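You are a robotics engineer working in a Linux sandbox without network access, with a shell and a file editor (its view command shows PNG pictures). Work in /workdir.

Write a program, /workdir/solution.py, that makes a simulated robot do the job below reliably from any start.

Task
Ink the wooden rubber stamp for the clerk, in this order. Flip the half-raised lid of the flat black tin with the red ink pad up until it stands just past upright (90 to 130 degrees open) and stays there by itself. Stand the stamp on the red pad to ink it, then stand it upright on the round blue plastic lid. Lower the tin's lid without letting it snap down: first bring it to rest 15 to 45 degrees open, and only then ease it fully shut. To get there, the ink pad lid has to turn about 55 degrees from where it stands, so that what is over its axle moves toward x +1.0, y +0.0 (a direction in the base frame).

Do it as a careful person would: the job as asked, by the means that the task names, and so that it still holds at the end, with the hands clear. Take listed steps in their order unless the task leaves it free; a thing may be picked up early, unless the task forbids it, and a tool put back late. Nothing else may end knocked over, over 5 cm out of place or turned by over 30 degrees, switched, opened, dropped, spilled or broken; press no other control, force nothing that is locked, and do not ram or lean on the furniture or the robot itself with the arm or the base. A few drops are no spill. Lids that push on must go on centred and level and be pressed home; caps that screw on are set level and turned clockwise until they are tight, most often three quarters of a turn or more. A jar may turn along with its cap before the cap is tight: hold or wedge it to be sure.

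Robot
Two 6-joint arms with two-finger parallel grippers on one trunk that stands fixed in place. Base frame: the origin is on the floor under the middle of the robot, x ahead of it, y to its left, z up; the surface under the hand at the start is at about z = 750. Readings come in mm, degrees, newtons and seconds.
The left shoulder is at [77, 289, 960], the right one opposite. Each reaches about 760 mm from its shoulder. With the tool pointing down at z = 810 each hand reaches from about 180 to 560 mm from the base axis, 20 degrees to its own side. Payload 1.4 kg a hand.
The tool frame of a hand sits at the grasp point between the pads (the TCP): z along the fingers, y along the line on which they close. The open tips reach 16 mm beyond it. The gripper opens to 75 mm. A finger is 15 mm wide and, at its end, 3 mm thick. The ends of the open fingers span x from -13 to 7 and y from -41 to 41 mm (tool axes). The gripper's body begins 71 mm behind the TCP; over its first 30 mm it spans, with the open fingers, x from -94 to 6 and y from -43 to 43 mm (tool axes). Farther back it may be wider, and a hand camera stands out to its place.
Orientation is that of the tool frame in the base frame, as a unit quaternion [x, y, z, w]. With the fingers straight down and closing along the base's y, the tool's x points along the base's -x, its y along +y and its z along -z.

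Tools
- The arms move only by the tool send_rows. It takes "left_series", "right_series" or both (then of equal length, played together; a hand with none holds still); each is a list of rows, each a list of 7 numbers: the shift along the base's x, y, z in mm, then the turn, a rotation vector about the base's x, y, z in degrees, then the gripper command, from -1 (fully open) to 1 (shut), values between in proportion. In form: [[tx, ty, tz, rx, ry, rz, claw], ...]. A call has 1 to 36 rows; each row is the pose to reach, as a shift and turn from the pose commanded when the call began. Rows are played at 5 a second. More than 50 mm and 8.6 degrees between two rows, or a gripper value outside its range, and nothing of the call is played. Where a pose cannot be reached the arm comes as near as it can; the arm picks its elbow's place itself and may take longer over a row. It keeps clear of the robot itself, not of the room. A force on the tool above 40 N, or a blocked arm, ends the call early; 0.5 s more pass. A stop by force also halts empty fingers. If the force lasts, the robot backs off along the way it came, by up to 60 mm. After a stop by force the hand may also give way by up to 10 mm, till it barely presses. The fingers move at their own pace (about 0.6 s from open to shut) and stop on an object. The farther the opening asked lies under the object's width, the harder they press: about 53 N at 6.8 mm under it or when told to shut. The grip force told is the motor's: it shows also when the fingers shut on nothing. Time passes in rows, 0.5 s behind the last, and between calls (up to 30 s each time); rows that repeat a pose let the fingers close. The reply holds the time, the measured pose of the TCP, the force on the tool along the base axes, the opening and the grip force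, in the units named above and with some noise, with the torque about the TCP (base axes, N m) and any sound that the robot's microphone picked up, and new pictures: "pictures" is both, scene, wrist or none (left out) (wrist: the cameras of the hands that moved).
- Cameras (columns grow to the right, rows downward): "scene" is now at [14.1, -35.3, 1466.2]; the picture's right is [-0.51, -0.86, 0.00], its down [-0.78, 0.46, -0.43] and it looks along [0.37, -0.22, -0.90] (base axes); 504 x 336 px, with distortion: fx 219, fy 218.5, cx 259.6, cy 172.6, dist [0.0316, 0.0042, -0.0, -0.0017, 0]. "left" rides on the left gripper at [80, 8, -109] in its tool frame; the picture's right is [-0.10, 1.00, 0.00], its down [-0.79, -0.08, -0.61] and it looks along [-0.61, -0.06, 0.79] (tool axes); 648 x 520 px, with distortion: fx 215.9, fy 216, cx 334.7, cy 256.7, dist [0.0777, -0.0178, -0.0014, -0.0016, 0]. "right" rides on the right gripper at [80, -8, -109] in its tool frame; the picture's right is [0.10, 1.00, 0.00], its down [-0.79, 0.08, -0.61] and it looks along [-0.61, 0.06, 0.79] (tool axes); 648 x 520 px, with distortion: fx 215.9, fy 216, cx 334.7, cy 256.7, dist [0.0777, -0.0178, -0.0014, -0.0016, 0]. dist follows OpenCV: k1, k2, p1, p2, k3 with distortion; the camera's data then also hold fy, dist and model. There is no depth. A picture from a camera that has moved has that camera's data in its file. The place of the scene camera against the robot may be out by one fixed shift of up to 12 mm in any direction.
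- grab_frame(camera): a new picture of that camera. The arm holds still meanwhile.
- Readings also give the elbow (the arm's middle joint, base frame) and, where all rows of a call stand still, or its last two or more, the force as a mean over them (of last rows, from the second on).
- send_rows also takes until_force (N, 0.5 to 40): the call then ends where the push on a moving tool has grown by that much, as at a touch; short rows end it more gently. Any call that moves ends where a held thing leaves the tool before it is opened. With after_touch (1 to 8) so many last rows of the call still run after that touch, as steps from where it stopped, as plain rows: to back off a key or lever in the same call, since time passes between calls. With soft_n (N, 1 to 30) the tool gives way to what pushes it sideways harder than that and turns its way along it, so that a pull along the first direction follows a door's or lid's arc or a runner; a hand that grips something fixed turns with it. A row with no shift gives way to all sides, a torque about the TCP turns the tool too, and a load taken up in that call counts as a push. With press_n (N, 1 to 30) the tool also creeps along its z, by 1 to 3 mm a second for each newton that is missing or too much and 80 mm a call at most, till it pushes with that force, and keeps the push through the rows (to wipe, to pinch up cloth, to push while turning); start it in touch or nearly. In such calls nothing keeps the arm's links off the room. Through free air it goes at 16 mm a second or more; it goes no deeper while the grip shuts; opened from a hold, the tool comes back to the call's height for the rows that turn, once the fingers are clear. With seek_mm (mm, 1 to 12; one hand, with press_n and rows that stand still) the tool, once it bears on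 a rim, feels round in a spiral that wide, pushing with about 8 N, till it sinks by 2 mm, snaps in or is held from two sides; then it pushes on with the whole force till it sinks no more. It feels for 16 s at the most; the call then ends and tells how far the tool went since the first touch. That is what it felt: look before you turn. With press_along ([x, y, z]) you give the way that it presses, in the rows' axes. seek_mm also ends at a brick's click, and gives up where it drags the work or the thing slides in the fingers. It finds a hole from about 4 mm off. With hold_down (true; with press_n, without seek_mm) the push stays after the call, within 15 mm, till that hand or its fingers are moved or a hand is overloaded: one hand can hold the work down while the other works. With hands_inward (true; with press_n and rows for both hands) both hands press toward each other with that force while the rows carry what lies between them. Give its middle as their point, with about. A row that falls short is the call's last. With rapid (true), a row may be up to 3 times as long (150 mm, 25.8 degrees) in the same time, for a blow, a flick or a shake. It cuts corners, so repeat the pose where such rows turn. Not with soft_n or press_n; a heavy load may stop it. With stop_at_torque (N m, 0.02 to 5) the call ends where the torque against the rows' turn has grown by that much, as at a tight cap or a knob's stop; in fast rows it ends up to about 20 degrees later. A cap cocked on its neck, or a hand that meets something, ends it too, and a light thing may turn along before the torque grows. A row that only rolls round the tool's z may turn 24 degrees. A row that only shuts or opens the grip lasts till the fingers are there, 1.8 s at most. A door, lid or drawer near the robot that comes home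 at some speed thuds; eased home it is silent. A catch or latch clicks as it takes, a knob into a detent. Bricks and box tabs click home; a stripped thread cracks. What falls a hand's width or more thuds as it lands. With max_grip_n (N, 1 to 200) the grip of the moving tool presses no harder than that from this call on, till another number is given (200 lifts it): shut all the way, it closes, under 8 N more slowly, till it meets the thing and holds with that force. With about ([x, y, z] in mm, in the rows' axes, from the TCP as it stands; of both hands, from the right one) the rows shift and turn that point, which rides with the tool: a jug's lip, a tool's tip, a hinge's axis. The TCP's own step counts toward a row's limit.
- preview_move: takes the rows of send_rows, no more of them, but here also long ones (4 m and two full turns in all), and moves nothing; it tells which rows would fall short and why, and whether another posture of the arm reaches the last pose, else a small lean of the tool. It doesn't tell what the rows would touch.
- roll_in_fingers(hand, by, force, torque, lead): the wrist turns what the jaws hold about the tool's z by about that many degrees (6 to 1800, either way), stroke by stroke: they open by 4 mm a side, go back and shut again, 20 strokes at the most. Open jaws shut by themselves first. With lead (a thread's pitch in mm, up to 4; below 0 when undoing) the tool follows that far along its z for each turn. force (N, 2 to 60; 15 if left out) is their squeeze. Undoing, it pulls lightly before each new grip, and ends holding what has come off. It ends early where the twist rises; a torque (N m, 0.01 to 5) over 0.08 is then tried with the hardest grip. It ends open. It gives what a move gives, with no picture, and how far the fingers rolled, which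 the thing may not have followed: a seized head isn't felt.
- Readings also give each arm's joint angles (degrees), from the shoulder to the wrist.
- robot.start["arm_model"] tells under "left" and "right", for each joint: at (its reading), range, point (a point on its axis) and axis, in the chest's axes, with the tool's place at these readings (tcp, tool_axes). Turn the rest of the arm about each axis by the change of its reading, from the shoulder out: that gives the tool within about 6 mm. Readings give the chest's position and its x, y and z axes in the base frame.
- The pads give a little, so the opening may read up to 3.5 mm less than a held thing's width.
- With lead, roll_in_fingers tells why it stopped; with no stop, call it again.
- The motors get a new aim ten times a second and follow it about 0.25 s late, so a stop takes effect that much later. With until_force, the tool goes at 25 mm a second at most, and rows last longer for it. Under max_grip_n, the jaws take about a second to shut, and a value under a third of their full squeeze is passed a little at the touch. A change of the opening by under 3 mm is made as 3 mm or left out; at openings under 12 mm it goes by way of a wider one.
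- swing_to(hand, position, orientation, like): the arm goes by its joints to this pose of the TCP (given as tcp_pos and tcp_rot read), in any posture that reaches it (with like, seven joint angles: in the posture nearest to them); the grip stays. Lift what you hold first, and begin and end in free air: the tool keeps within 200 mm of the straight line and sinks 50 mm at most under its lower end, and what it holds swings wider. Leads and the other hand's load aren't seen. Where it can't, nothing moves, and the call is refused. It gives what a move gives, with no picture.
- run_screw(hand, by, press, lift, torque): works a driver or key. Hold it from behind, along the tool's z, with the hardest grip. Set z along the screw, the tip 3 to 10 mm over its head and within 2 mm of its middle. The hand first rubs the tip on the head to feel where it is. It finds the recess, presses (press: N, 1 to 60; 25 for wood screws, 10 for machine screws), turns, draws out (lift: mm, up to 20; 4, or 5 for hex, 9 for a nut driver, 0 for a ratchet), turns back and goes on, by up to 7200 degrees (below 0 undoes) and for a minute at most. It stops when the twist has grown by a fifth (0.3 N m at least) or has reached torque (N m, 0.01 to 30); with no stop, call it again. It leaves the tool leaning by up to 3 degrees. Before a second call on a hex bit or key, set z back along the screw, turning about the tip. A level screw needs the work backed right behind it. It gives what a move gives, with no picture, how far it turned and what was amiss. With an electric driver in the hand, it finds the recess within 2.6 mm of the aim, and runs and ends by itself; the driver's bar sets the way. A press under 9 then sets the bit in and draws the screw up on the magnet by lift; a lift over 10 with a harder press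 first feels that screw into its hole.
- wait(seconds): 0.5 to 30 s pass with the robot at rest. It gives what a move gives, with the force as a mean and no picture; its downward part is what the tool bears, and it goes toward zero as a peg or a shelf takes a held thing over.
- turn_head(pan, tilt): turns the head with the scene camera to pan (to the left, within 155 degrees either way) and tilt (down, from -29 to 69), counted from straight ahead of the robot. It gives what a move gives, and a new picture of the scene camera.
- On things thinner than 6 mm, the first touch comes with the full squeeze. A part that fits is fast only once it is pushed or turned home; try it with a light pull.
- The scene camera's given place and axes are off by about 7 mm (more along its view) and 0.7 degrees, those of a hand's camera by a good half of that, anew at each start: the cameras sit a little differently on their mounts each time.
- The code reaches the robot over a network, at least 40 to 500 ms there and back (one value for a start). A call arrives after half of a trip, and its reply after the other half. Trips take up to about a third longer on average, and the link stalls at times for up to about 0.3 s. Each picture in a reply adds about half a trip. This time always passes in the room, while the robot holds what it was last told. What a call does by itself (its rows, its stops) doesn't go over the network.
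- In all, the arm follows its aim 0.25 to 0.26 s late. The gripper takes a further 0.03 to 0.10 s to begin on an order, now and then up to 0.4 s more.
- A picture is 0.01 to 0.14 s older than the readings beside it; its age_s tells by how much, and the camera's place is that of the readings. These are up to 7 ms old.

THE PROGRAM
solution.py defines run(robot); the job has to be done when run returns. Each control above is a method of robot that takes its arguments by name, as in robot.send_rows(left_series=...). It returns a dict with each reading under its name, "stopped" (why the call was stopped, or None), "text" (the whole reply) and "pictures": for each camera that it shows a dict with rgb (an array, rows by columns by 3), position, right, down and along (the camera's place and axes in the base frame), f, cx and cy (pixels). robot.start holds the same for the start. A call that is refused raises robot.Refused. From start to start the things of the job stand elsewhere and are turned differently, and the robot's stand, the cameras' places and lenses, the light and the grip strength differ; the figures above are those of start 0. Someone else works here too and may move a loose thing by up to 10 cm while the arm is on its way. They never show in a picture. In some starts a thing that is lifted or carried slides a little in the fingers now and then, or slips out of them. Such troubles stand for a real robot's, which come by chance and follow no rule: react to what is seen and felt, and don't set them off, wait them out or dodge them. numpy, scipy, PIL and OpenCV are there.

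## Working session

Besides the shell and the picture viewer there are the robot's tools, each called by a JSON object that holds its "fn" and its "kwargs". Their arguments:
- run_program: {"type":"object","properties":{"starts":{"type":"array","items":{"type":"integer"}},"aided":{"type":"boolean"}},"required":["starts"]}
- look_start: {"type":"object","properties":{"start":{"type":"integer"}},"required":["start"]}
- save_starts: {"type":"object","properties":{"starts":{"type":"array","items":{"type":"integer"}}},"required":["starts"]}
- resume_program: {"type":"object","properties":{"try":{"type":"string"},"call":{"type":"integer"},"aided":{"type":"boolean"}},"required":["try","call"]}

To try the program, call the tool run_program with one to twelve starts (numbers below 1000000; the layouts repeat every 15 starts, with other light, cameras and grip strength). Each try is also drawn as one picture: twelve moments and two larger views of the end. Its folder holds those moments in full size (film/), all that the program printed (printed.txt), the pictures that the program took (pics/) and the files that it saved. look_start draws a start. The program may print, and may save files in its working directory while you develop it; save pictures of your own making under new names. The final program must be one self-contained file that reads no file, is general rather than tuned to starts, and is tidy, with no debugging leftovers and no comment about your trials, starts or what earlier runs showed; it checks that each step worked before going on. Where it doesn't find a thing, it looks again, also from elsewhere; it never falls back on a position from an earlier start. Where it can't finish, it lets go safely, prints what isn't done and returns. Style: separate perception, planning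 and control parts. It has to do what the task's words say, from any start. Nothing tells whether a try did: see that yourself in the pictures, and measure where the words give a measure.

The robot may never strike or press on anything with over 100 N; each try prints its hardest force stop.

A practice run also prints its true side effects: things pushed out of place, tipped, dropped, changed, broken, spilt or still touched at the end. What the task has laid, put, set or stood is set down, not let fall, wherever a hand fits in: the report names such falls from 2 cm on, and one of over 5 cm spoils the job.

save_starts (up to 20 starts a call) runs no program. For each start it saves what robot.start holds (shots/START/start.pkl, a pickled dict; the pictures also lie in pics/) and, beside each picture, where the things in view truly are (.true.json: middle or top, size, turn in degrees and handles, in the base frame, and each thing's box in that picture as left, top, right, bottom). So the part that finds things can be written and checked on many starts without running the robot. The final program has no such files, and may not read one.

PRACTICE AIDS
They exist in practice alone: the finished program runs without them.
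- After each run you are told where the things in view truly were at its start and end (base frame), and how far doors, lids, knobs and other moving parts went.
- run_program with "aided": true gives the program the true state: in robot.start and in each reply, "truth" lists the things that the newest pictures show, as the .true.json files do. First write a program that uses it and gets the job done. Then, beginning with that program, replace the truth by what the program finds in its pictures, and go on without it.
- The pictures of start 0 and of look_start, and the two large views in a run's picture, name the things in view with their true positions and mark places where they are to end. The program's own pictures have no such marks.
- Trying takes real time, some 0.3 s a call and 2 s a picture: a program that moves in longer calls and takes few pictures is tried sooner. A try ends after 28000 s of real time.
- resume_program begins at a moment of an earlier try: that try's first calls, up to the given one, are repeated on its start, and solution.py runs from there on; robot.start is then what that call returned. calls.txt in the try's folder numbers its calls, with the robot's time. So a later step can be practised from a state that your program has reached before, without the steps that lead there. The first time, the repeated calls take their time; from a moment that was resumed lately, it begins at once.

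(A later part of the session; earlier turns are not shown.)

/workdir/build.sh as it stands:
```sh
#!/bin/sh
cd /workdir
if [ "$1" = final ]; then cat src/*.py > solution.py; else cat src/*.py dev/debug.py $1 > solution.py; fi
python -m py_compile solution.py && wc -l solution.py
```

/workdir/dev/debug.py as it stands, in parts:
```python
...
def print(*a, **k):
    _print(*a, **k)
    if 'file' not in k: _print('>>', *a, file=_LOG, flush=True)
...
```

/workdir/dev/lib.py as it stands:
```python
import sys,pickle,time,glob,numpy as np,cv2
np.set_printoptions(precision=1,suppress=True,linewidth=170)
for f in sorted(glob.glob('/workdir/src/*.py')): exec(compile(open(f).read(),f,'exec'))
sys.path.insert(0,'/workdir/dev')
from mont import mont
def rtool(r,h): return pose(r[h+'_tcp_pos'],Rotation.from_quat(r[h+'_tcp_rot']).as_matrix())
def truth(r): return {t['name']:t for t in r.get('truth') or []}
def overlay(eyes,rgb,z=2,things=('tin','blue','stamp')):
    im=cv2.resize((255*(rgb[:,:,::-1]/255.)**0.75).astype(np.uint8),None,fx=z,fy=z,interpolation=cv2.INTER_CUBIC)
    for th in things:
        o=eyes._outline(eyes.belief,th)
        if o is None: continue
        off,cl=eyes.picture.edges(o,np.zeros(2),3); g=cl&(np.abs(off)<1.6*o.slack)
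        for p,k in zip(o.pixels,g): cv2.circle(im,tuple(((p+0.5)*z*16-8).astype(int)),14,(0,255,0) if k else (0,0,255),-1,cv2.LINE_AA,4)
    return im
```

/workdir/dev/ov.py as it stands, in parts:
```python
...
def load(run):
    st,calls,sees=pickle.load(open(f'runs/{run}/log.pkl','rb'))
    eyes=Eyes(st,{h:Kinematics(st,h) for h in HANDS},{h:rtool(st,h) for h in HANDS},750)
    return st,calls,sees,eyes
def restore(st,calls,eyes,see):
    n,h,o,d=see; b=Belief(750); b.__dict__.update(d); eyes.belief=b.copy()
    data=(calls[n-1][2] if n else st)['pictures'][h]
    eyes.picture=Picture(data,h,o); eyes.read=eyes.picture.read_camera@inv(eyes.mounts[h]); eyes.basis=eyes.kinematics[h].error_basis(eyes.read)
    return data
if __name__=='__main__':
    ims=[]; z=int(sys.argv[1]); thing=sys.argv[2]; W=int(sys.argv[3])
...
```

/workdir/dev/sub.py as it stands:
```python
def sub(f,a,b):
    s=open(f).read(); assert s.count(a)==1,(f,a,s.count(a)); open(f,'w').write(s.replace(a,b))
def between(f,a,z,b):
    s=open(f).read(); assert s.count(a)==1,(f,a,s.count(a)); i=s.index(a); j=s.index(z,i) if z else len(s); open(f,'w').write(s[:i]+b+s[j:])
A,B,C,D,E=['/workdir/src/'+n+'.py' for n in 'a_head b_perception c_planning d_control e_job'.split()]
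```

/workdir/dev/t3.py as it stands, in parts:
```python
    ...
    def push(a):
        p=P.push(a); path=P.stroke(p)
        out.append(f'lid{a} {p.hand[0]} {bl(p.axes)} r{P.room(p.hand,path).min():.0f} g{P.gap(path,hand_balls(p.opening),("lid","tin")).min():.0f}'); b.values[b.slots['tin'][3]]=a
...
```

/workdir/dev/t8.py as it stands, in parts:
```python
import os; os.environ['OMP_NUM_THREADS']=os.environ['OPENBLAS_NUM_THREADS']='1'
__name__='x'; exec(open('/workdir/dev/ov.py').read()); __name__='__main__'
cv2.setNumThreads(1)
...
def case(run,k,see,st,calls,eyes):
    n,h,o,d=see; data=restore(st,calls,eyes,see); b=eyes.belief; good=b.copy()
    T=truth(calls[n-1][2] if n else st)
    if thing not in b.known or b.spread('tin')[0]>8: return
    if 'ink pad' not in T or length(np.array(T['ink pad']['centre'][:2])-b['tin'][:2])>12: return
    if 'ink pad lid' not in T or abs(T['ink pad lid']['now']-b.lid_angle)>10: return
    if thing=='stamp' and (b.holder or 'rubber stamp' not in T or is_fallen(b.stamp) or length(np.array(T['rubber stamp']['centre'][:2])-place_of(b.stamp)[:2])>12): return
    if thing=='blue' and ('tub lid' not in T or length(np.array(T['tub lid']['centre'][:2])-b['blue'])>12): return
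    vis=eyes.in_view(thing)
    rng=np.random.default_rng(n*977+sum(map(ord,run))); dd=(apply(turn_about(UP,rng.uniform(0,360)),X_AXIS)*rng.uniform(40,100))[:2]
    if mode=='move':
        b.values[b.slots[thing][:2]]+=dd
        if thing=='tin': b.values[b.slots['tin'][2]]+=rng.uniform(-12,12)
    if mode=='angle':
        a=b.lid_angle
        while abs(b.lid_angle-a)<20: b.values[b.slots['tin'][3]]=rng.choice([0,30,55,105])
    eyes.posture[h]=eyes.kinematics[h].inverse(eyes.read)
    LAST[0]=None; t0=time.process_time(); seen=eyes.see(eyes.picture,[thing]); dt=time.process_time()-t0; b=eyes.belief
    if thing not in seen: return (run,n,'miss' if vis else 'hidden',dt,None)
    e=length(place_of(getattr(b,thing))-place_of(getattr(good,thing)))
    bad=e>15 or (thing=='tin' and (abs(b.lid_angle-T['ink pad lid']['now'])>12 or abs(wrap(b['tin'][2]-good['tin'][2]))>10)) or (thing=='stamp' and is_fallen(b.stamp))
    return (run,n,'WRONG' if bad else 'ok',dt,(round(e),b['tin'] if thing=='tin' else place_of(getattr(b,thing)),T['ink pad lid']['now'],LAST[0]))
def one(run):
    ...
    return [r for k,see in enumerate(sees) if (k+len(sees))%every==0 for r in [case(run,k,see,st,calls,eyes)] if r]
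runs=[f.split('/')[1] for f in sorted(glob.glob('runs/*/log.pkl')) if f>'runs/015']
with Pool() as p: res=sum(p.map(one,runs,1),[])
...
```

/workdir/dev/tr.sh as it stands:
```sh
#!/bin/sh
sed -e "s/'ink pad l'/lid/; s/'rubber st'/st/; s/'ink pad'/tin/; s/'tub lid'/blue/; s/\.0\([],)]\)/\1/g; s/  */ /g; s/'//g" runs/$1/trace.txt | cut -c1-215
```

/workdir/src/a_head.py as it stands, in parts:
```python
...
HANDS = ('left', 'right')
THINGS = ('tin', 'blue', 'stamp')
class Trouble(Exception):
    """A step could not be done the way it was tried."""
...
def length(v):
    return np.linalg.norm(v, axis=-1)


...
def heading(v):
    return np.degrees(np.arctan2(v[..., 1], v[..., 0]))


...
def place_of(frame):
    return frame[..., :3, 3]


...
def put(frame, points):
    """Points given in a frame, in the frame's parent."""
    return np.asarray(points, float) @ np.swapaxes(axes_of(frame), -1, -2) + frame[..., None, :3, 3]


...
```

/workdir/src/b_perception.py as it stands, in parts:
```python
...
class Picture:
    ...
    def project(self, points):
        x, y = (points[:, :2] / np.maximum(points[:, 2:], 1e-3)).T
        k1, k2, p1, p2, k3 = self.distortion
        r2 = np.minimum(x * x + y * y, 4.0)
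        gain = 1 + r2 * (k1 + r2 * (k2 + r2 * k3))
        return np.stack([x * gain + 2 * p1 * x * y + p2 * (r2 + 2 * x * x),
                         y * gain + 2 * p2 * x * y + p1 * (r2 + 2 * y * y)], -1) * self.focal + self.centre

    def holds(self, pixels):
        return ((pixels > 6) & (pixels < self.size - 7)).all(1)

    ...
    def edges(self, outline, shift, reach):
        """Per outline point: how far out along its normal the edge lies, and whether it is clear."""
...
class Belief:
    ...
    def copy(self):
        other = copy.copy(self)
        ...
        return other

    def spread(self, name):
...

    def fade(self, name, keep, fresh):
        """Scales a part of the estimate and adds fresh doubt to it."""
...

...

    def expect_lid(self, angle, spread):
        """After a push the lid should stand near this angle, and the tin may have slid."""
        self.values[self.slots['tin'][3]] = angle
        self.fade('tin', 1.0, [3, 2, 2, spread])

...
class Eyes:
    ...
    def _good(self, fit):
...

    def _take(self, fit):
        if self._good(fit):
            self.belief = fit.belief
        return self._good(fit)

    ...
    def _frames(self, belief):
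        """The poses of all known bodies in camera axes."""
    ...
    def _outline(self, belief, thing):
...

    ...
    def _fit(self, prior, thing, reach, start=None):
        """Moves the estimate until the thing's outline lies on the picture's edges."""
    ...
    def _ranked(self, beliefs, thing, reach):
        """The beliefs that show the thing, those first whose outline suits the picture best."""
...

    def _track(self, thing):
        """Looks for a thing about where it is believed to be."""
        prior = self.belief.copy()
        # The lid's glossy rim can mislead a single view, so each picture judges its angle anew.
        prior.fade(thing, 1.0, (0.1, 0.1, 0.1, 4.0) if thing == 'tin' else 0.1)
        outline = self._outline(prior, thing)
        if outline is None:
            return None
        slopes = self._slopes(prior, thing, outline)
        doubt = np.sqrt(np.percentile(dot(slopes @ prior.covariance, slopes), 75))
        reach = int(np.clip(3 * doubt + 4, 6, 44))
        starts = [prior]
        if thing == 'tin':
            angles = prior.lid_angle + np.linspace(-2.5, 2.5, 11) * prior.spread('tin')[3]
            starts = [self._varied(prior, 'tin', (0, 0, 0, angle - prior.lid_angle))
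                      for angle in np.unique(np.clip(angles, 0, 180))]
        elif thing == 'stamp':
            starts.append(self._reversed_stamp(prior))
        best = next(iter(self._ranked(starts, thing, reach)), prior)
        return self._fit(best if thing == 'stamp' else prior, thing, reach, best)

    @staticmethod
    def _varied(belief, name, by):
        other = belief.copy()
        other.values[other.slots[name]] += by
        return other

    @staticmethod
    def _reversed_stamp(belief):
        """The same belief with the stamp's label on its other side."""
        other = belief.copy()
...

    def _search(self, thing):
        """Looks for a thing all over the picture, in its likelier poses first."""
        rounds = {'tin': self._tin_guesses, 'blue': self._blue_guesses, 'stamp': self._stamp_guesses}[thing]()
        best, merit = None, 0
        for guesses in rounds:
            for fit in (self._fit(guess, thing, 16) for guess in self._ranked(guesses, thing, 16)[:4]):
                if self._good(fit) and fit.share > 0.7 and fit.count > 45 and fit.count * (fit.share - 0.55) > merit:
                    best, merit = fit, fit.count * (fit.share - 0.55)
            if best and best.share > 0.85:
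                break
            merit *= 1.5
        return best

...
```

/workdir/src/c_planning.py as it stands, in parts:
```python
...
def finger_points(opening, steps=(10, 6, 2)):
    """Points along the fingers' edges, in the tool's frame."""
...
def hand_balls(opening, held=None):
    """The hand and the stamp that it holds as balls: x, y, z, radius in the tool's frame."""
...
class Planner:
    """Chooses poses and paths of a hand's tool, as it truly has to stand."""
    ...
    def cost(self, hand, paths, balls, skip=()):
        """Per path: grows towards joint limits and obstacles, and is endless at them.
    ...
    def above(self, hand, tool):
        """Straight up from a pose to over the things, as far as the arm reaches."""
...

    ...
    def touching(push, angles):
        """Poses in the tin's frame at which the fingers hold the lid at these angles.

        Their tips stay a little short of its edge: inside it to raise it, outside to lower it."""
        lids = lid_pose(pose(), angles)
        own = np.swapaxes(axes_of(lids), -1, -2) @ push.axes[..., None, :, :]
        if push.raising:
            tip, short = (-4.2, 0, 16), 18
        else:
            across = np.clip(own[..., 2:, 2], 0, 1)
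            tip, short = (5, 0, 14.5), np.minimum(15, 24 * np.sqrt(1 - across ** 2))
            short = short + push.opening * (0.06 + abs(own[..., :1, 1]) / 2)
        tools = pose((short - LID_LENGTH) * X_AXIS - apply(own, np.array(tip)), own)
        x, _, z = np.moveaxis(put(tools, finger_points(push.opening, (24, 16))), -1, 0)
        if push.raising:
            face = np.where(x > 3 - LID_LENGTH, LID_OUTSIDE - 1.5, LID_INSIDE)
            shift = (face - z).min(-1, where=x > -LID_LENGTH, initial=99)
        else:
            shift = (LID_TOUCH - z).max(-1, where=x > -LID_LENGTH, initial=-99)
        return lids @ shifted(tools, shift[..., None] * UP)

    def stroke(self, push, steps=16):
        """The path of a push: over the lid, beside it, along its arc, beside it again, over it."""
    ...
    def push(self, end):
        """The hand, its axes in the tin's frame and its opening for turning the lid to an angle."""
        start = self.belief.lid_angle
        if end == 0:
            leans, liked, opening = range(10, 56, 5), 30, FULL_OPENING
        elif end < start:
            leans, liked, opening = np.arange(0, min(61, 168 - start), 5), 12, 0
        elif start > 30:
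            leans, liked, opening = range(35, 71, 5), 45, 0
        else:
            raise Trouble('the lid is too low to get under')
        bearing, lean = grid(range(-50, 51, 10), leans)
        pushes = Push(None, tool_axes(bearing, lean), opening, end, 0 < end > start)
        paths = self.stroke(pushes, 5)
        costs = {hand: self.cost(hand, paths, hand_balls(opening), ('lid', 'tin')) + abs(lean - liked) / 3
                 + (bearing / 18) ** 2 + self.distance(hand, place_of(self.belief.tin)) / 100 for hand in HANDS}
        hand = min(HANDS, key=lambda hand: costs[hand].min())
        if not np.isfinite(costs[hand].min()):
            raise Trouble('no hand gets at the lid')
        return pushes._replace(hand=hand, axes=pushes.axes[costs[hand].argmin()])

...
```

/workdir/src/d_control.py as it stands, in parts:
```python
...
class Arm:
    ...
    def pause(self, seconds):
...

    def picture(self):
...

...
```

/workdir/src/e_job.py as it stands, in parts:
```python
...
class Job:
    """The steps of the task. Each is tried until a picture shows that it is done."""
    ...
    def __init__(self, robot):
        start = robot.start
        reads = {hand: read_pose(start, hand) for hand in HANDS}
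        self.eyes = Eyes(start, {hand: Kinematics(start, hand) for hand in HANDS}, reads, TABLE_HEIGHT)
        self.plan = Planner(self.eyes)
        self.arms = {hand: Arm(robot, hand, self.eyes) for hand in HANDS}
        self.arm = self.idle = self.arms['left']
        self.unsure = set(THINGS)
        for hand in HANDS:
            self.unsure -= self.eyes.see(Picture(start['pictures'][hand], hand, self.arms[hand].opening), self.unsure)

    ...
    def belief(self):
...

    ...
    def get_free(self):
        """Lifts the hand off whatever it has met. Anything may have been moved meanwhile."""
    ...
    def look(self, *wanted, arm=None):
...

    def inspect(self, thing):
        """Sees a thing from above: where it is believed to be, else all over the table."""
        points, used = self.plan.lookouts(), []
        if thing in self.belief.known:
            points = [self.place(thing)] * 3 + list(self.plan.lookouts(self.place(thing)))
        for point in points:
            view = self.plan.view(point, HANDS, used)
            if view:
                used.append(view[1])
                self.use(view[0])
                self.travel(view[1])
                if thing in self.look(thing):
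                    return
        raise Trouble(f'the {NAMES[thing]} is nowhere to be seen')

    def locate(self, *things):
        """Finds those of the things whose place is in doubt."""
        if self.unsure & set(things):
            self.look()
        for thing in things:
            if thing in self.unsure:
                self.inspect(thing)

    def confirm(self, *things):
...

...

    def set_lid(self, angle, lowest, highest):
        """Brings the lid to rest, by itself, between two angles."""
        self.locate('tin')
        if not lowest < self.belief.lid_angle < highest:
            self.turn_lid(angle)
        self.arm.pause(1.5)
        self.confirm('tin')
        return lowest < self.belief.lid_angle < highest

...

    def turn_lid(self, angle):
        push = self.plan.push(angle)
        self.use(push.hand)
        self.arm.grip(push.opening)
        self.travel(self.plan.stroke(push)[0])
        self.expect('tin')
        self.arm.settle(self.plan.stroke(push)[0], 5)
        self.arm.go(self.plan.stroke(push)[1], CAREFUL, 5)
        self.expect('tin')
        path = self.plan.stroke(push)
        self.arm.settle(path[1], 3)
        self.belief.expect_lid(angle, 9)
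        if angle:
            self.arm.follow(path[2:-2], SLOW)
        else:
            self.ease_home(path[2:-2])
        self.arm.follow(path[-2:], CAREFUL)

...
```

```bash
cd /workdir && python - <<'EOF'
import pickle,numpy as np
res=pickle.load(open('/tmp/t8_tin_move.pkl','rb'))
ok=np.array([r[4][3] for r in res if r[2]=='ok' and r[4][3]]); print(len(ok))
for c,f in [(45,0),(80,0),(100,0),(45,0.4),(80,0.4),(80,0.2),(125,0)]:
    print(c,f,((ok[:,1]>c)&(ok[:,2]>f)).mean().round(3))
print(np.percentile(ok[:,1],[1,5,10,25,50]),np.percentile(ok[:,2],[1,5,10,25,50]))
EOF
time timeout 280 python dev/t8.py blue move 4; time timeout 280 python dev/t8.py tin angle 7
```

```text
584
45 0 1.0
80 0 0.928
100 0 0.892
45 0.4 0.952
80 0.4 0.887
80 0.2 0.918
125 0 0.863
[ 55.    63.15  93.6  196.   282.5 ] [0.1149 0.41   0.62   0.9625 1.    ]
blue move {'ok': 225, 'hidden': 114, 'miss': 5} time mean/max 0.4 1.0
tin angle {'ok': 113, 'miss': 27, 'WRONG': 53, 'hidden': 10} time mean/max 1.25 2.2
015_start13 30 (0, array([469.6, 149.3,  -0.3,  57.4]), 104.2, None)
015_start26 6 (0, array([518.7,  50.3,  -0.1, 104.8]), 54.9, None)
015_start9 6 (0, array([470.3, 150.1,  -0.5, 105. ]), 54.9, None)
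016_start15 30 (0, array([420.7,  47.6,  -0.7,  58.1]), 104.3, None)
016_start16 6 (0, array([420.1, 149.8,  -0.5, 104.9]), 54.9, None)
016_start17 3 (0, array([467.1, 153.4,   0. , 104.1]), 54.9, None)
016_start19 6 (0, array([518.9,  51. ,  -0.1, 105.1]), 54.9, None)
016_start20 10 (0, array([517.6, 148.7,  -1.8, 104.6]), 54.9, None)
016_start20 45 (7, array([514.8, 155.9,  -3.8,   6.2]), 105.3, (np.float64(0.99), 91, np.float64(0.31)))
016_start22 16 (0, array([493.5,   3.8,   2.9,  30.7]), 54.4, None)
016_start23 27 (0, array([421.8,  98.5,   0.1,  29.1]), 105.2, None)
017_start0 9 (0, array([420.7,  44.9,  -1.1, 104.2]), 54.9, None)
017_start20 8 (0, array([517.7, 148.9,  -1.7, 104.7]), 54.9, None)
017_start20 30 (0, array([518.3, 148.4,  -1.9,  56.5]), 105.1, None)
017_start20 64 (0, array([520. , 148.2,  -2.2,  52.1]), 105.2, None)
017_start7 0 (0, array([470. ,  49.6,  -0.8, 105.6]), 54.9, None)
018_start24 9 (0, array([471.2, 149.8,  -0.5, 104.5]), 54.9, None)
018_start25 9 (1, array([421.4,  97.4,   0.2, 104.4]), 54.9, None)
018_start25 68 (0, array([421.3,  98.3,  -0. ,  52.8]), 106.4, None)
018_start27 6 (0, array([468. ,  52.8,   0.5, 103.9]), 54.9, None)
018_start27 63 (0, array([470.1,  52.4,   0.5,  55.2]), 106.4, None)
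018_start27 90 (5, array([466.5,  56.7,   0.3,   3.2]), 106.4, (np.float64(0.83), 70, np.float64(0.22)))
018_start29 24 (5, array([526.9, 149.5,  -0.2,   2. ]), 104.8, (np.float64(0.74), 51, np.float64(0.56)))
018_start7 6 (0, array([470.4,  50.7,  -0.6, 104.8]), 54.9, None)
018_start7 32 (0, array([471.5,  51.1,  -0.6,  29.6]), 104.7, None)
real	1m18.131s
user	2m25.355s
sys	0m1.251s

real	2m13.483s
user	4m18.204s
sys	0m1.213s
```

```bash
cd /workdir && cat > dev/t10.py <<'EOF'
import os; os.environ['OMP_NUM_THREADS']=os.environ['OPENBLAS_NUM_THREADS']='1'
__name__='x'; exec(open('/workdir/dev/ov.py').read()); __name__='__main__'
cv2.setNumThreads(1)
from multiprocessing import Pool
def stats(eyes,b):
    o=eyes._outline(b,'tin'); off,cl=eyes.picture.edges(o,np.zeros(2),3); m=cl&(abs(off)<1.6*o.slack); l=o.body==1
    return m.mean(),m.sum(),l.sum(),m[l].sum(),b.spread('tin')[3]
def one(run):
    st,calls,sees,eyes=load(run); out=[]; rng=np.random.default_rng(1)
    for see in sees:
        n,h,o,d=see; restore(st,calls,eyes,see); b=eyes.belief; T=truth(calls[n-1][2] if n else st)
        if 'tin' not in b.known or b.spread('tin')[0]>8: continue
        if 'ink pad' not in T or length(np.array(T['ink pad']['centre'][:2])-b['tin'][:2])>12: continue
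        if 'ink pad lid' not in T or abs(T['ink pad lid']['now']-b.lid_angle)>10: continue
        true=T['ink pad lid']['now']
        for k in range(2):
            if k:
                a=b.lid_angle
                while abs(b.lid_angle-a)<20: b.values[b.slots['tin'][3]]=rng.choice([0,30,55,105])
            f=eyes._track('tin')
            if eyes._good(f): out.append((run,n,k,true,f.belief.lid_angle,*stats(eyes,f.belief)))
    return out
runs=[f.split('/')[1] for f in sorted(glob.glob('runs/*/log.pkl')) if f>'runs/015']
with Pool() as p: res=sum(p.map(one,runs,1),[])
pickle.dump(res,open('/tmp/t10.pkl','wb'))
EOF
time python dev/t10.py; cat > /tmp/a.py <<'EOF'
import pickle,numpy as np
np.set_printoptions(precision=2,suppress=True,linewidth=170)
res=pickle.load(open('/tmp/t10.pkl','rb')); A=np.array([r[2:] for r in res],float)
wrong=abs(A[:,1]-np.maximum(A[:,2],0))>10; nl,ml=A[:,5],A[:,6]; sh=ml/np.maximum(nl,1)
q=[0,0.5,2,5,10,50,90,95,98,100]
for name,m in (('right',~wrong&(A[:,0]==0)),('wrong',wrong)):
    print(name,m.sum(),'lid n<15:',(m&(nl<15)).sum()); print('  lid share',np.percentile(sh[m&(nl>=15)],q)); print('  lid matched',np.percentile(ml[m&(nl>=15)],q)); print('  spread',np.percentile(A[m,7],q))
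for i in [i for i in np.argsort(sh) if not wrong[i] and A[i,0]==0 and nl[i]>=15][:12]: print('R',res[i][:2],A[i])
for i in [i for i in np.argsort(-sh) if wrong[i] and nl[i]>=15][:12]: print('W',res[i][:2],A[i])
EOF
python /tmp/a.py
```

```text
right 1285 lid n<15: 36
  lid share [0.34 0.38 0.49 0.64 0.78 0.97 1.   1.   1.   1.  ]
  lid matched [  8.    14.24  19.    23.    28.    83.   145.   170.   199.08 248.  ]
  spread [0.13 0.15 0.15 0.18 0.24 0.59 1.47 1.85 2.99 6.37]
wrong 317 lid n<15: 25
  lid share [0.   0.   0.   0.   0.   0.07 0.31 0.46 0.68 1.  ]
  lid matched [  0.     0.     0.     0.     0.     4.    21.    29.9   38.18 136.  ]
  spread [0.26 0.33 0.41 0.55 0.72 3.9  4.09 4.34 5.63 6.37]
R ('020_start38', 3) [  0.    54.9   54.88   0.8  253.    97.    33.     0.31]
R ('016_start23', 3) [  0.    54.9   55.17   0.79 242.    93.    32.     0.31]
R ('021_start38', 97) [  0.    32.2   32.31   0.78 295.   118.    42.     0.15]
R ('016_start16', 74) [  0.    31.7   31.84   0.77 291.   118.    43.     0.15]
R ('021_start38', 3) [  0.    54.9   54.92   0.8  252.    98.    36.     0.31]
R ('020_start40', 82) [  0.    31.6   31.61   0.81 276.   105.    39.     0.17]
R ('022_start46', 3) [  0.    54.9   55.29   0.79 201.    80.    30.     0.38]
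R ('017_start0', 3) [ 0.   54.9  53.88  0.73 37.   21.    8.    3.81]
R ('022_start46', 110) [  0.    33.1   33.25   0.79 294.   114.    44.     0.15]
R ('020_start38', 75) [  0.    34.8   34.9    0.76 299.   119.    46.     0.16]
R ('015_start13', 77) [  0.    34.7   34.73   0.82 302.   109.    44.     0.15]
R ('020_start42', 3) [  0.    54.9   54.03   0.71 129.    37.    15.     1.01]
W ('018_start29', 65) [  1.   104.9   77.94   0.99 136.   136.   136.     0.84]
W ('018_start25', 46) [  0.   106.3  117.02   0.95 294.   138.   125.     2.32]
W ('015_start21', 20) [  1.   106.5   32.     0.76  37.    49.    37.     2.05]
W ('022_start39', 95) [  1.   107.3   58.85   0.93 223.    38.    27.     0.7 ]
W ('020_start38', 49) [  1.   108.7   55.24   0.78 219.    54.    38.     3.94]
W ('017_start1', 87) [  1.   104.1   12.37   0.76  53.    50.    35.     3.  ]
W ('018_start7', 108) [  1.   104.8   62.08   0.8  283.   111.    75.     0.43]
W ('020_start40', 68) [  1.   107.2   29.74   0.75  56.    52.    35.     3.9 ]
W ('020_start36', 34) [  1.   103.9   41.49   0.84  99.    42.    25.     2.23]
W ('018_start29', 24) [  1.   104.8   38.99   0.63  37.    42.    24.     2.22]
W ('020_start36', 26) [  1.   103.9   31.83   0.84  87.    36.    20.     1.87]
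W ('019_start35', 57) [  1.   104.6   29.41   0.65  86.    31.    16.     4.04]
real	2m40.073s
user	5m3.671s
sys	0m2.773s
```

```bash
cd /workdir && cat > /tmp/fix.py <<'EOF'
exec(open('dev/sub.py').read())
between(B, "        starts = [prior]\n        if thing == 'tin':", "    @staticmethod\n    def _reversed_stamp", '''        if thing == 'tin':
            return self._track_tin(prior, reach)
        starts = [prior, self._reversed_stamp(prior)] if thing == 'stamp' else [prior]
        return self._fit(self._ranked(starts, thing, reach)[0], thing, reach)

    def _track_tin(self, prior, reach):
        """With the lid about as believed, unless it shows more of the tin's edges at quite another angle."""
        near = prior.lid_angle + np.linspace(-2.5, 2.5, 11) * prior.spread('tin')[3]
        starts = self._ranked([prior.with_lid(angle, 0) for angle in np.unique(near.clip(0, 180))], 'tin', reach)
        fit = self._fit(prior, 'tin', reach, starts[0]) if starts else None
        others = [prior.with_lid(angle, 6) for angle in range(0, 136, 5) if abs(angle - prior.lid_angle) > 12]
        for start in self._ranked(others, 'tin', reach)[:1]:
            other = self._fit(start, 'tin', reach)
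            if self._sure(other, 'tin') and (not self._good(fit) or other.count > 1.1 * fit.count + 10):
                return other
        return fit

''')
sub(B, '''    def _take(self, fit):''', '''    def _sure(self, fit, thing):
        """Whether a fit is plain enough to overturn what was believed."""
        if not self._good(fit) or fit.share <= 0.7:
            return False
        if thing != 'tin':
            return fit.count > 45
        middle = self.picture.project(place_of(self._frames(fit.belief)['tin'])[None])
        return fit.count > 80 and self.picture.holds(middle)[0]

    def _take(self, fit):''')
sub(B, "if self._good(fit) and fit.share > 0.7 and fit.count > 45 and fit.count", "if self._sure(fit, thing) and fit.count")
sub(B, '''    def expect_lid(self''', '''    def with_lid(self, angle, doubt):
        other = self.copy()
        other.values[self.slots['tin'][3]] = angle
        other.fade('tin', 1.0, [0, 0, 0, doubt])
        return other

    def expect_lid(self''')
EOF
python /tmp/fix.py && sed -n '/def _track(self/,/def _patches/p' src/b_perception.py; time timeout 500 python dev/t8.py tin angle 7
```

```text
    def _track(self, thing):
        """Looks for a thing about where it is believed to be."""
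        prior = self.belief.copy()
        # The lid's glossy rim can mislead a single view, so each picture judges its angle anew.
        prior.fade(thing, 1.0, (0.1, 0.1, 0.1, 4.0) if thing == 'tin' else 0.1)
        outline = self._outline(prior, thing)
        if outline is None:
            return None
        slopes = self._slopes(prior, thing, outline)
        doubt = np.sqrt(np.percentile(dot(slopes @ prior.covariance, slopes), 75))
        reach = int(np.clip(3 * doubt + 4, 6, 44))
        if thing == 'tin':
            return self._track_tin(prior, reach)
        starts = [prior, self._reversed_stamp(prior)] if thing == 'stamp' else [prior]
        return self._fit(self._ranked(starts, thing, reach)[0], thing, reach)

    def _track_tin(self, prior, reach):
        """With the lid about as believed, unless it shows more of the tin's edges at quite another angle."""
        near = prior.lid_angle + np.linspace(-2.5, 2.5, 11) * prior.spread('tin')[3]
        starts = self._ranked([prior.with_lid(angle, 0) for angle in np.unique(near.clip(0, 180))], 'tin', reach)
        fit = self._fit(prior, 'tin', reach, starts[0]) if starts else None
        others = [prior.with_lid(angle, 6) for angle in range(0, 136, 5) if abs(angle - prior.lid_angle) > 12]
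        for start in self._ranked(others, 'tin', reach)[:1]:
            other = self._fit(start, 'tin', reach)
            if self._sure(other, 'tin') and (not self._good(fit) or other.count > 1.1 * fit.count + 10):
                return other
        return fit

    @staticmethod
    def _reversed_stamp(belief):
        """The same belief with the stamp's label on its other side."""
        other = belief.copy()
        other.stamp_guess = belief.stamp_guess @ pose(axes=turn(180 * UP))
        return other

    def _search(self, thing):
        """Looks for a thing all over the picture, in its likelier poses first."""
        rounds = {'tin': self._tin_guesses, 'blue': self._blue_guesses, 'stamp': self._stamp_guesses}[thing]()
        best, merit = None, 0
        for guesses in rounds:
            for fit in (self._fit(guess, thing, 16) for guess in self._ranked(guesses, thing, 16)[:4]):
                if self._sure(fit, thing) and fit.count * (fit.share - 0.55) > merit:
                    best, merit = fit, fit.count * (fit.share - 0.55)
            if best and best.share > 0.85:
                break
            merit *= 1.5
        return best

    def _patches(self, cue, height, smallest, largest, most):
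tin angle {'ok': 132, 'miss': 42, 'hidden': 22, 'WRONG': 7} time mean/max 0.64 2.3
017_start20 64 (0, array([520. , 148.2,  -2.2,  52.1]), 105.2, None)
019_start35 0 (1, array([519.2, 146.2,  -2.3, 105. ]), 54.9, None)
020_start38 0 (1, array([426.9,  99.3,   2.1, 102. ]), 54.9, None)
021_start39 116 (0, array([473.1, 157.9,   6. ,  55. ]), 107.0, None)
022_start39 95 (0, array([468.6, 178.2,  16.9,  58.6]), 107.3, None)
022_start45 19 (0, array([420.6,  46.8,  -0.7,  30.9]), 106.4, None)
022_start46 81 (0, array([421.7, 149.4,  -0.1,   0.7]), 105.2, None)
real	1m9.708s
user	2m14.330s
sys	0m0.968s
```

```bash
cd /workdir && sed -i "s/T\['ink pad lid'\]\['now'\],LAST\[0\]))/T['ink pad lid']['now'],LAST[0],b.spread('tin')[3].round(1)))/" dev/t8.py && cat > /tmp/fix.py <<'EOF'
exec(open('dev/sub.py').read())
sub(E, """        self.unsure = set(THINGS)
        for hand in HANDS:""", """        self.unsure, self.suspect = set(THINGS), set()
        for hand in HANDS:""")
sub(E, """        self.unsure = set(THINGS)
        if self.belief.holder:""", """        self.unsure, self.suspect = set(THINGS), set(THINGS)
        if self.belief.holder:""")
sub(E, """                if thing in self.look(thing):
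                    return
""", """                if thing in self.look(thing):
                    self.suspect.discard(thing)
                    return
""")
sub(E, '''        """Finds those of the things whose place is in doubt."""''', '''        """Finds those of the things whose place is in doubt; after any trouble, it sees them from above."""''')
sub(E, "            if thing in self.unsure:\n                self.inspect(thing)", "            if thing in self.unsure | self.suspect:\n                self.inspect(thing)")
between(E, "    def set_lid(self", "    def turn_lid", '''    def measure_lid(self):
        """The lid's angle, from a picture that shows it well."""
        self.confirm('tin')
        if self.belief.spread('tin')[3] > 2:
            self.inspect('tin')
        return self.belief.lid_angle

    def set_lid(self, angle, lowest, highest):
        """Brings the lid to rest, by itself, between two angles."""
        self.locate('tin')
        if not lowest < self.belief.lid_angle < highest:
            self.turn_lid(angle)
        self.arm.pause(1.5)
        return lowest < self.measure_lid() < highest

    def shut_lid(self):
        self.locate('tin')
        self.turn_lid(0)
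        return self.measure_lid() < 3

''')
EOF
python /tmp/fix.py; for r in runs/02[012]*; do sh dev/tr.sh $(basename $r) | grep -v TRUE | grep -B1 -E '^PUSH|^GRASP' | grep SEE | sed -E 's/.*tin \[[^ ]* *[^ ]+ [^ ]+ [^ ]+ ([^ ]*) *\] (\+-[0-9.]+).*/\1\2/' | cut -c1-14 | tr '\n' ' '; sh dev/tr.sh $(basename $r) | grep SEE | tail -3 | grep -o -E '[^ ]+ ?\] \+-[0-9.]+' | tr '\n' ' '; echo; done; timeout 400 python dev/t8.py tin angle 7
```

```text
55.5+-0.4 106.1+-0.6 105.2+-0.6 102.5+-1.6 32.9+-0.3 0.8] +-0.7 -1.3] +-1.2 -1.2] +-1.1 
55.3+-0.3 104.7+-0.7 103.5+-1.0 107.2+-1.5 32.5+-0.2 0.4] +-0.6 -0.6] +-1.1 -0.4] +-1.1 
55.2+-0.3 105.6+-0.8 113.5+-1.4 108.5+-0.6 34.8+-0.3 0.5] +-0.7 0.1] +-1.6 0.1] +-1.6 
55.3+-0.4 103.5+-1.0 105.9+-0.9 105.9+-1.1 32.8+-0.3 0.6] +-0.7 -0.3] +-1.5 -0.7] +-1.4 
55.4+-0.4 106.3+-0.8 110.5+-1.0 +-2.3 31.9+-0.3 0.6] +-0.7 -0.7] +-1.3 -0.8] +-1.2 
55.2+-0.4 108.9+-0.7 105.9+-1.2 +-1.4 31.6+-0.2 0.1] +-0.6 -0.2] +-1.0 -0.2] +-1.0 
+-0.4 106.6+-0.8 109.8+-0.9 110.2+-1.7 30.8+-0.2 0.5] +-0.6 -0.2] +-1.1 -0.1] +-1.0 
54.9+-0.3 +-1.2 106.2+-0.4 104.4+-1.5 27.8+-0.2 0.4] +-0.6 -0.6] +-1.3 -0.6] +-1.2 
55.3+-0.3 104.7+-0.7 103.3+-1.1 107.2+-1.4 30.1+-0.2 0.7] +-0.6 -0.3] +-1.1 -0.3] +-1.1 
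55.1+-0.4 105.8+-0.8 109.9+-0.7 106.5+-2.2 32.4+-0.3 0.8] +-0.6 -0.2] +-1.2 -0.1] +-1.1 
55.3+-0.4 103.3+-1.0 109.7+-0.5 +-1.8 105.2+-2.2 33.7+-0.3 0.6] +-0.6 -0.8] +-1.3 -0.9] +-1.2 
+-0.4 +-0.8 107.4+-0.7 106.9+-1.5 32.7+-0.2 0.5] +-0.6 -0.2] +-1.1 -0.2] +-1.1 
55.3+-0.4 103.1+-1.0 106.7+-0.5 108.2+-0.8 107.7+-5.7 30.7+-0.3 0.3] +-0.7 -0.6] +-1.2 -0.9] +-1.2 
55.1+-0.3 105.9+-0.4 105.9+-1.6 105.6+-1.7 33.7+-0.2 0.2] +-0.6 -0.4] +-1.2 -0.5] +-1.1 
+-0.4 105.2+-0.8 105.9+-0.7 107.2+-0.3 30.7+-0.3 0.8] +-0.7 -0.4] +-1.1 -0.5] +-1.1 
55.1+-0.3 104.9+-1.0 102.9+-1.0 +-1.7 33.2+-0.3 0.8] +-0.6 -1.6] +-2.8 -9.9] +-1.4 
+-0.3 105.8+-0.8 106.4+-1.0 113.6+-1.8 33.6+-0.3 0.4] +-0.6 -0.3] +-1.2 -0.3] +-1.2 
tin angle {'ok': 132, 'miss': 42, 'hidden': 22, 'WRONG': 7} time mean/max 0.74 2.6
017_start20 64 (0, array([520. , 148.2,  -2.2,  52.1]), 105.2, None, np.float64(0.7))
019_start35 0 (1, array([519.2, 146.2,  -2.3, 105. ]), 54.9, None, np.float64(4.1))
020_start38 0 (1, array([426.9,  99.3,   2.1, 102. ]), 54.9, None, np.float64(3.2))
021_start39 116 (0, array([473.1, 157.9,   6. ,  55. ]), 107.0, None, np.float64(6.4))
022_start39 95 (0, array([468.6, 178.2,  16.9,  58.6]), 107.3, None, np.float64(0.7))
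022_start45 19 (0, array([420.6,  46.8,  -0.7,  30.9]), 106.4, None, np.float64(3.1))
022_start46 81 (0, array([421.7, 149.4,  -0.1,   0.7]), 105.2, None, np.float64(4.5))
```

```bash
cd /workdir && cat dev/t3.py; cat > /tmp/fix.py <<'EOF'
exec(open('dev/sub.py').read())
sub(C, """        elif start > 30:
            leans, liked, opening = range(35, 71, 5), 45, 0
        else:
            raise Trouble('the lid is too low to get under')
""", """        else:
            leans, liked, opening = range(35, 71, 5), 100 - start, 0
""")
sub(C, """        paths = self.stroke(pushes, 5)
        costs = {hand: self.cost(hand, paths, hand_balls(opening), ('lid', 'tin')) + abs""", """        paths, touched = self.stroke(pushes, 5), ['lid'] if pushes.raising else ['lid', 'tin']
        costs = {hand: self.cost(hand, paths, hand_balls(opening), touched) + abs""")
EOF
cp -r src /tmp/src_before_low && python /tmp/fix.py && cat > dev/t11.py <<'EOF'
__name__='x'; exec(open('/workdir/dev/ov.py').read())
for run in ['022_start45','022_start46','022_start47','022_start44','020_start41','021_start37','020_start36','021_start38']:
    st,calls,sees,eyes=load(run); restore(st,calls,eyes,sees[3]); plan=Planner(eyes); out=[]
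    for a in (55,45,35,28,22,18,14,8):
        eyes.belief.values[eyes.belief.slots['tin'][3]]=a
        try:
            p=plan.push(105); path=plan.stroke(p); z=p.axes[:,2]
            tips=put(path,finger_points(0)); out.append(f"{a}:{p.hand[0]} b{heading(p.axes[:,1])-90:.0f} l{np.degrees(np.arccos(-z[2])):.0f} h{tips[...,2].min()-eyes.belief.table:.0f}")
        except Trouble as t: out.append(f'{a}:--')
    print(run,eyes.belief['tin'][:2],' | '.join(out))
EOF
python dev/t11.py; grep -h PUSH runs/022*/trace.txt | grep 105
```

```text
exec(open('/workdir/dev/lib.py').read())
import json
def bl(axes): return f'b{wrap(heading(axes[:, 1]) - 90):.0f} l{np.degrees(np.arccos(min(1,-axes[2,2]))):.0f}'
def layout(s):
    T={}
    for f in glob.glob(f'shots/{s}/pics/*.true.json'):
        for t in json.load(open(f))['things']: T[t['name']]=t
    return T
def setup(s,move=None):
    st=pickle.load(open(f'shots/{s}/start.pkl','rb')); T=layout(s)
    eyes=Eyes(st,{h:Kinematics(st,h) for h in HANDS},{h:rtool(st,h) for h in HANDS},750); b=eyes.belief
    b.reset('tin',(*T['ink pad']['centre'][:2],0,55),1); b.reset('blue',T['tub lid']['centre'][:2],1)
    if 'rubber stamp' not in T: return None
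    b.set_stamp(pose((*T['rubber stamp']['centre'][:2],750+63),turn(T['rubber stamp']['yaw']*UP)),1)
    return Planner(eyes)
def dry(P):
    b=P.belief; out=[]
    def push(a):
        p=P.push(a); path=P.stroke(p)
        out.append(f'lid{a} {p.hand[0]} {bl(p.axes)} r{P.room(p.hand,path).min():.0f} g{P.gap(path,hand_balls(p.opening),("lid","tin")).min():.0f}'); b.values[b.slots['tin'][3]]=a
    def move(name):
        for k in range(4):
            g=P.grasp(P.site(name)); t=P.gripping(g); gp=P.gap(P.approach(t),hand_balls(g.opening),['handle']).min(); r=P.room(g.hand,t)
            b.take_hold(g.hand,t); t=P.hovering(t,b.stamp)
            d=P.delivery(g.hand,t,b.stamp,P.site(name)); path=d.path; ax=axes_of(path[-1]); e=P.placing(d.site,ax,b.stamp)
            s=e@b.stamp; tw=wrap(heading(s[:3,0])-b['tin'][2]-90,180)
            out.append(f'{d.site.name} {g.hand[0]} {bl(g.axes)} o{g.opening} r{r:.0f} g{gp:.0f} -> {bl(ax)} tw{tw:.0f} r{P.room(g.hand,path).min():.0f} g{P.gap(path[5:-5],hand_balls(30,b.stamp),("table","tin","blue")).min():.0f} z{place_of(path)[:,2].max()-place_of(t)[2]:.0f}')
            b.set_stamp(s,1)
            if d.site.name==name and (name=='blue' or abs(tw)<40): return
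        raise Trouble('loop')
    try: push(105); move('tin'); move('blue'); push(30); push(0)
    except Trouble as e: out.append('TROUBLE '+str(e))
    return out
if __name__=='__main__':
  for s in range(15):
    P=setup(s)
    if P is None: print(s,'no stamp'); continue
    t0=time.time(); b=P.belief; print(s,b['tin'][:2],place_of(b.stamp)[:2],round(heading(b.stamp[:3,0])),' | '.join(dry(P)),f'{time.time()-t0:.1f}s')
022_start45 [420.4  46. ] 55:l b0 l45 h45 | 45:l b0 l50 h35 | 35:l b0 l50 h23 | 28:-- | 22:-- | 18:-- | 14:-- | 8:--
022_start46 [420.5 148.5] 55:l b0 l45 h45 | 45:l b0 l50 h35 | 35:l b0 l50 h23 | 28:-- | 22:-- | 18:-- | 14:-- | 8:--
022_start47 [468.8 154.1] 55:l b0 l45 h45 | 45:l b0 l50 h35 | 35:l b0 l50 h23 | 28:-- | 22:-- | 18:-- | 14:-- | 8:--
022_start44 [520.  149.7] 55:l b0 l45 h45 | 45:l b0 l50 h35 | 35:l b0 l50 h23 | 28:-- | 22:-- | 18:-- | 14:-- | 8:--
020_start41 [519.2  51.4] 55:l b0 l45 h45 | 45:l b0 l50 h35 | 35:l b0 l50 h23 | 28:-- | 22:-- | 18:-- | 14:-- | 8:--
021_start37 [469.   50.7] 55:l b0 l45 h45 | 45:l b0 l50 h35 | 35:l b0 l50 h23 | 28:-- | 22:-- | 18:-- | 14:-- | 8:--
020_start36 [468.7 102. ] 55:l b0 l45 h45 | 45:l b0 l50 h35 | 35:l b0 l50 h23 | 28:-- | 22:-- | 18:-- | 14:-- | 8:--
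021_start38 [421.   98.2] 55:l b0 l45 h45 | 45:l b0 l50 h35 | 35:l b0 l50 h23 | 28:-- | 22:-- | 18:-- | 14:-- | 8:--
PUSH 0.1s (105,) left b0 l45
PUSH 0.1s (105,) left b0 l45
PUSH 0.1s (105,) left b0 l45
PUSH 0.1s (105,) left b0 l45
PUSH 0.1s (105,) left b0 l45
```

```bash
cd /workdir && cat > /tmp/fix.py <<'EOF'
exec(open('dev/sub.py').read())
sub(C, "tip, short = (-4.2, 0, 16), 18\n", "tip, short = (-4.2, 0, 16), np.interp(angles, (20, 50), (8, 18))[:, None]\n")
EOF
python /tmp/fix.py; python dev/t11.py; cat > dev/sab3.py <<'EOF'

_survey = Job.survey
def _s(self):
    _survey(self)
    a = 19 + int(abs(sum(_SPY[0].start['left_ft_force'])) * 10) % 10
    for _ in range(3):
        try: self.turn_lid(a); break
        except Trouble as t: print(t); self.get_free(); self.locate('tin')
    print('INJECTED lid lowered to', a, _SPY[0].truth and self.arm.picture() and _SPY[0].truth.get('ink pad lid', {}).get('now'))
    self.belief.values[self.belief.slots['tin'][3]] = 55; self.belief.fade('tin', 1.0, [0, 0, 0, 0.1])
    self.unsure.add('tin')
    return True
Job.survey = _s
EOF
./build.sh dev/sab3.py
```

```text
022_start45 [420.4  46. ] 55:l b0 l45 h45 | 45:l b0 l50 h36 | 35:l b0 l50 h28 | 28:l b0 l50 h22 | 22:-- | 18:-- | 14:-- | 8:--
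022_start46 [420.5 148.5] 55:l b0 l45 h45 | 45:l b0 l50 h36 | 35:l b0 l50 h28 | 28:l b0 l50 h22 | 22:-- | 18:-- | 14:-- | 8:--
022_start47 [468.8 154.1] 55:l b0 l45 h45 | 45:l b0 l50 h36 | 35:l b0 l50 h28 | 28:l b0 l50 h22 | 22:-- | 18:-- | 14:-- | 8:--
022_start44 [520.  149.7] 55:l b0 l45 h45 | 45:l b0 l50 h36 | 35:l b0 l50 h28 | 28:l b0 l50 h22 | 22:-- | 18:-- | 14:-- | 8:--
020_start41 [519.2  51.4] 55:l b0 l45 h45 | 45:l b0 l50 h36 | 35:l b0 l50 h28 | 28:l b0 l50 h22 | 22:-- | 18:-- | 14:-- | 8:--
021_start37 [469.   50.7] 55:l b0 l45 h45 | 45:l b0 l50 h36 | 35:l b0 l50 h28 | 28:l b0 l50 h22 | 22:-- | 18:-- | 14:-- | 8:--
020_start36 [468.7 102. ] 55:l b0 l45 h45 | 45:l b0 l50 h36 | 35:l b0 l50 h28 | 28:l b0 l50 h22 | 22:-- | 18:-- | 14:-- | 8:--
021_start38 [421.   98.2] 55:l b0 l45 h45 | 45:l b0 l50 h36 | 35:l b0 l50 h28 | 28:l b0 l50 h22 | 22:-- | 18:-- | 14:-- | 8:--
1726 solution.py
```

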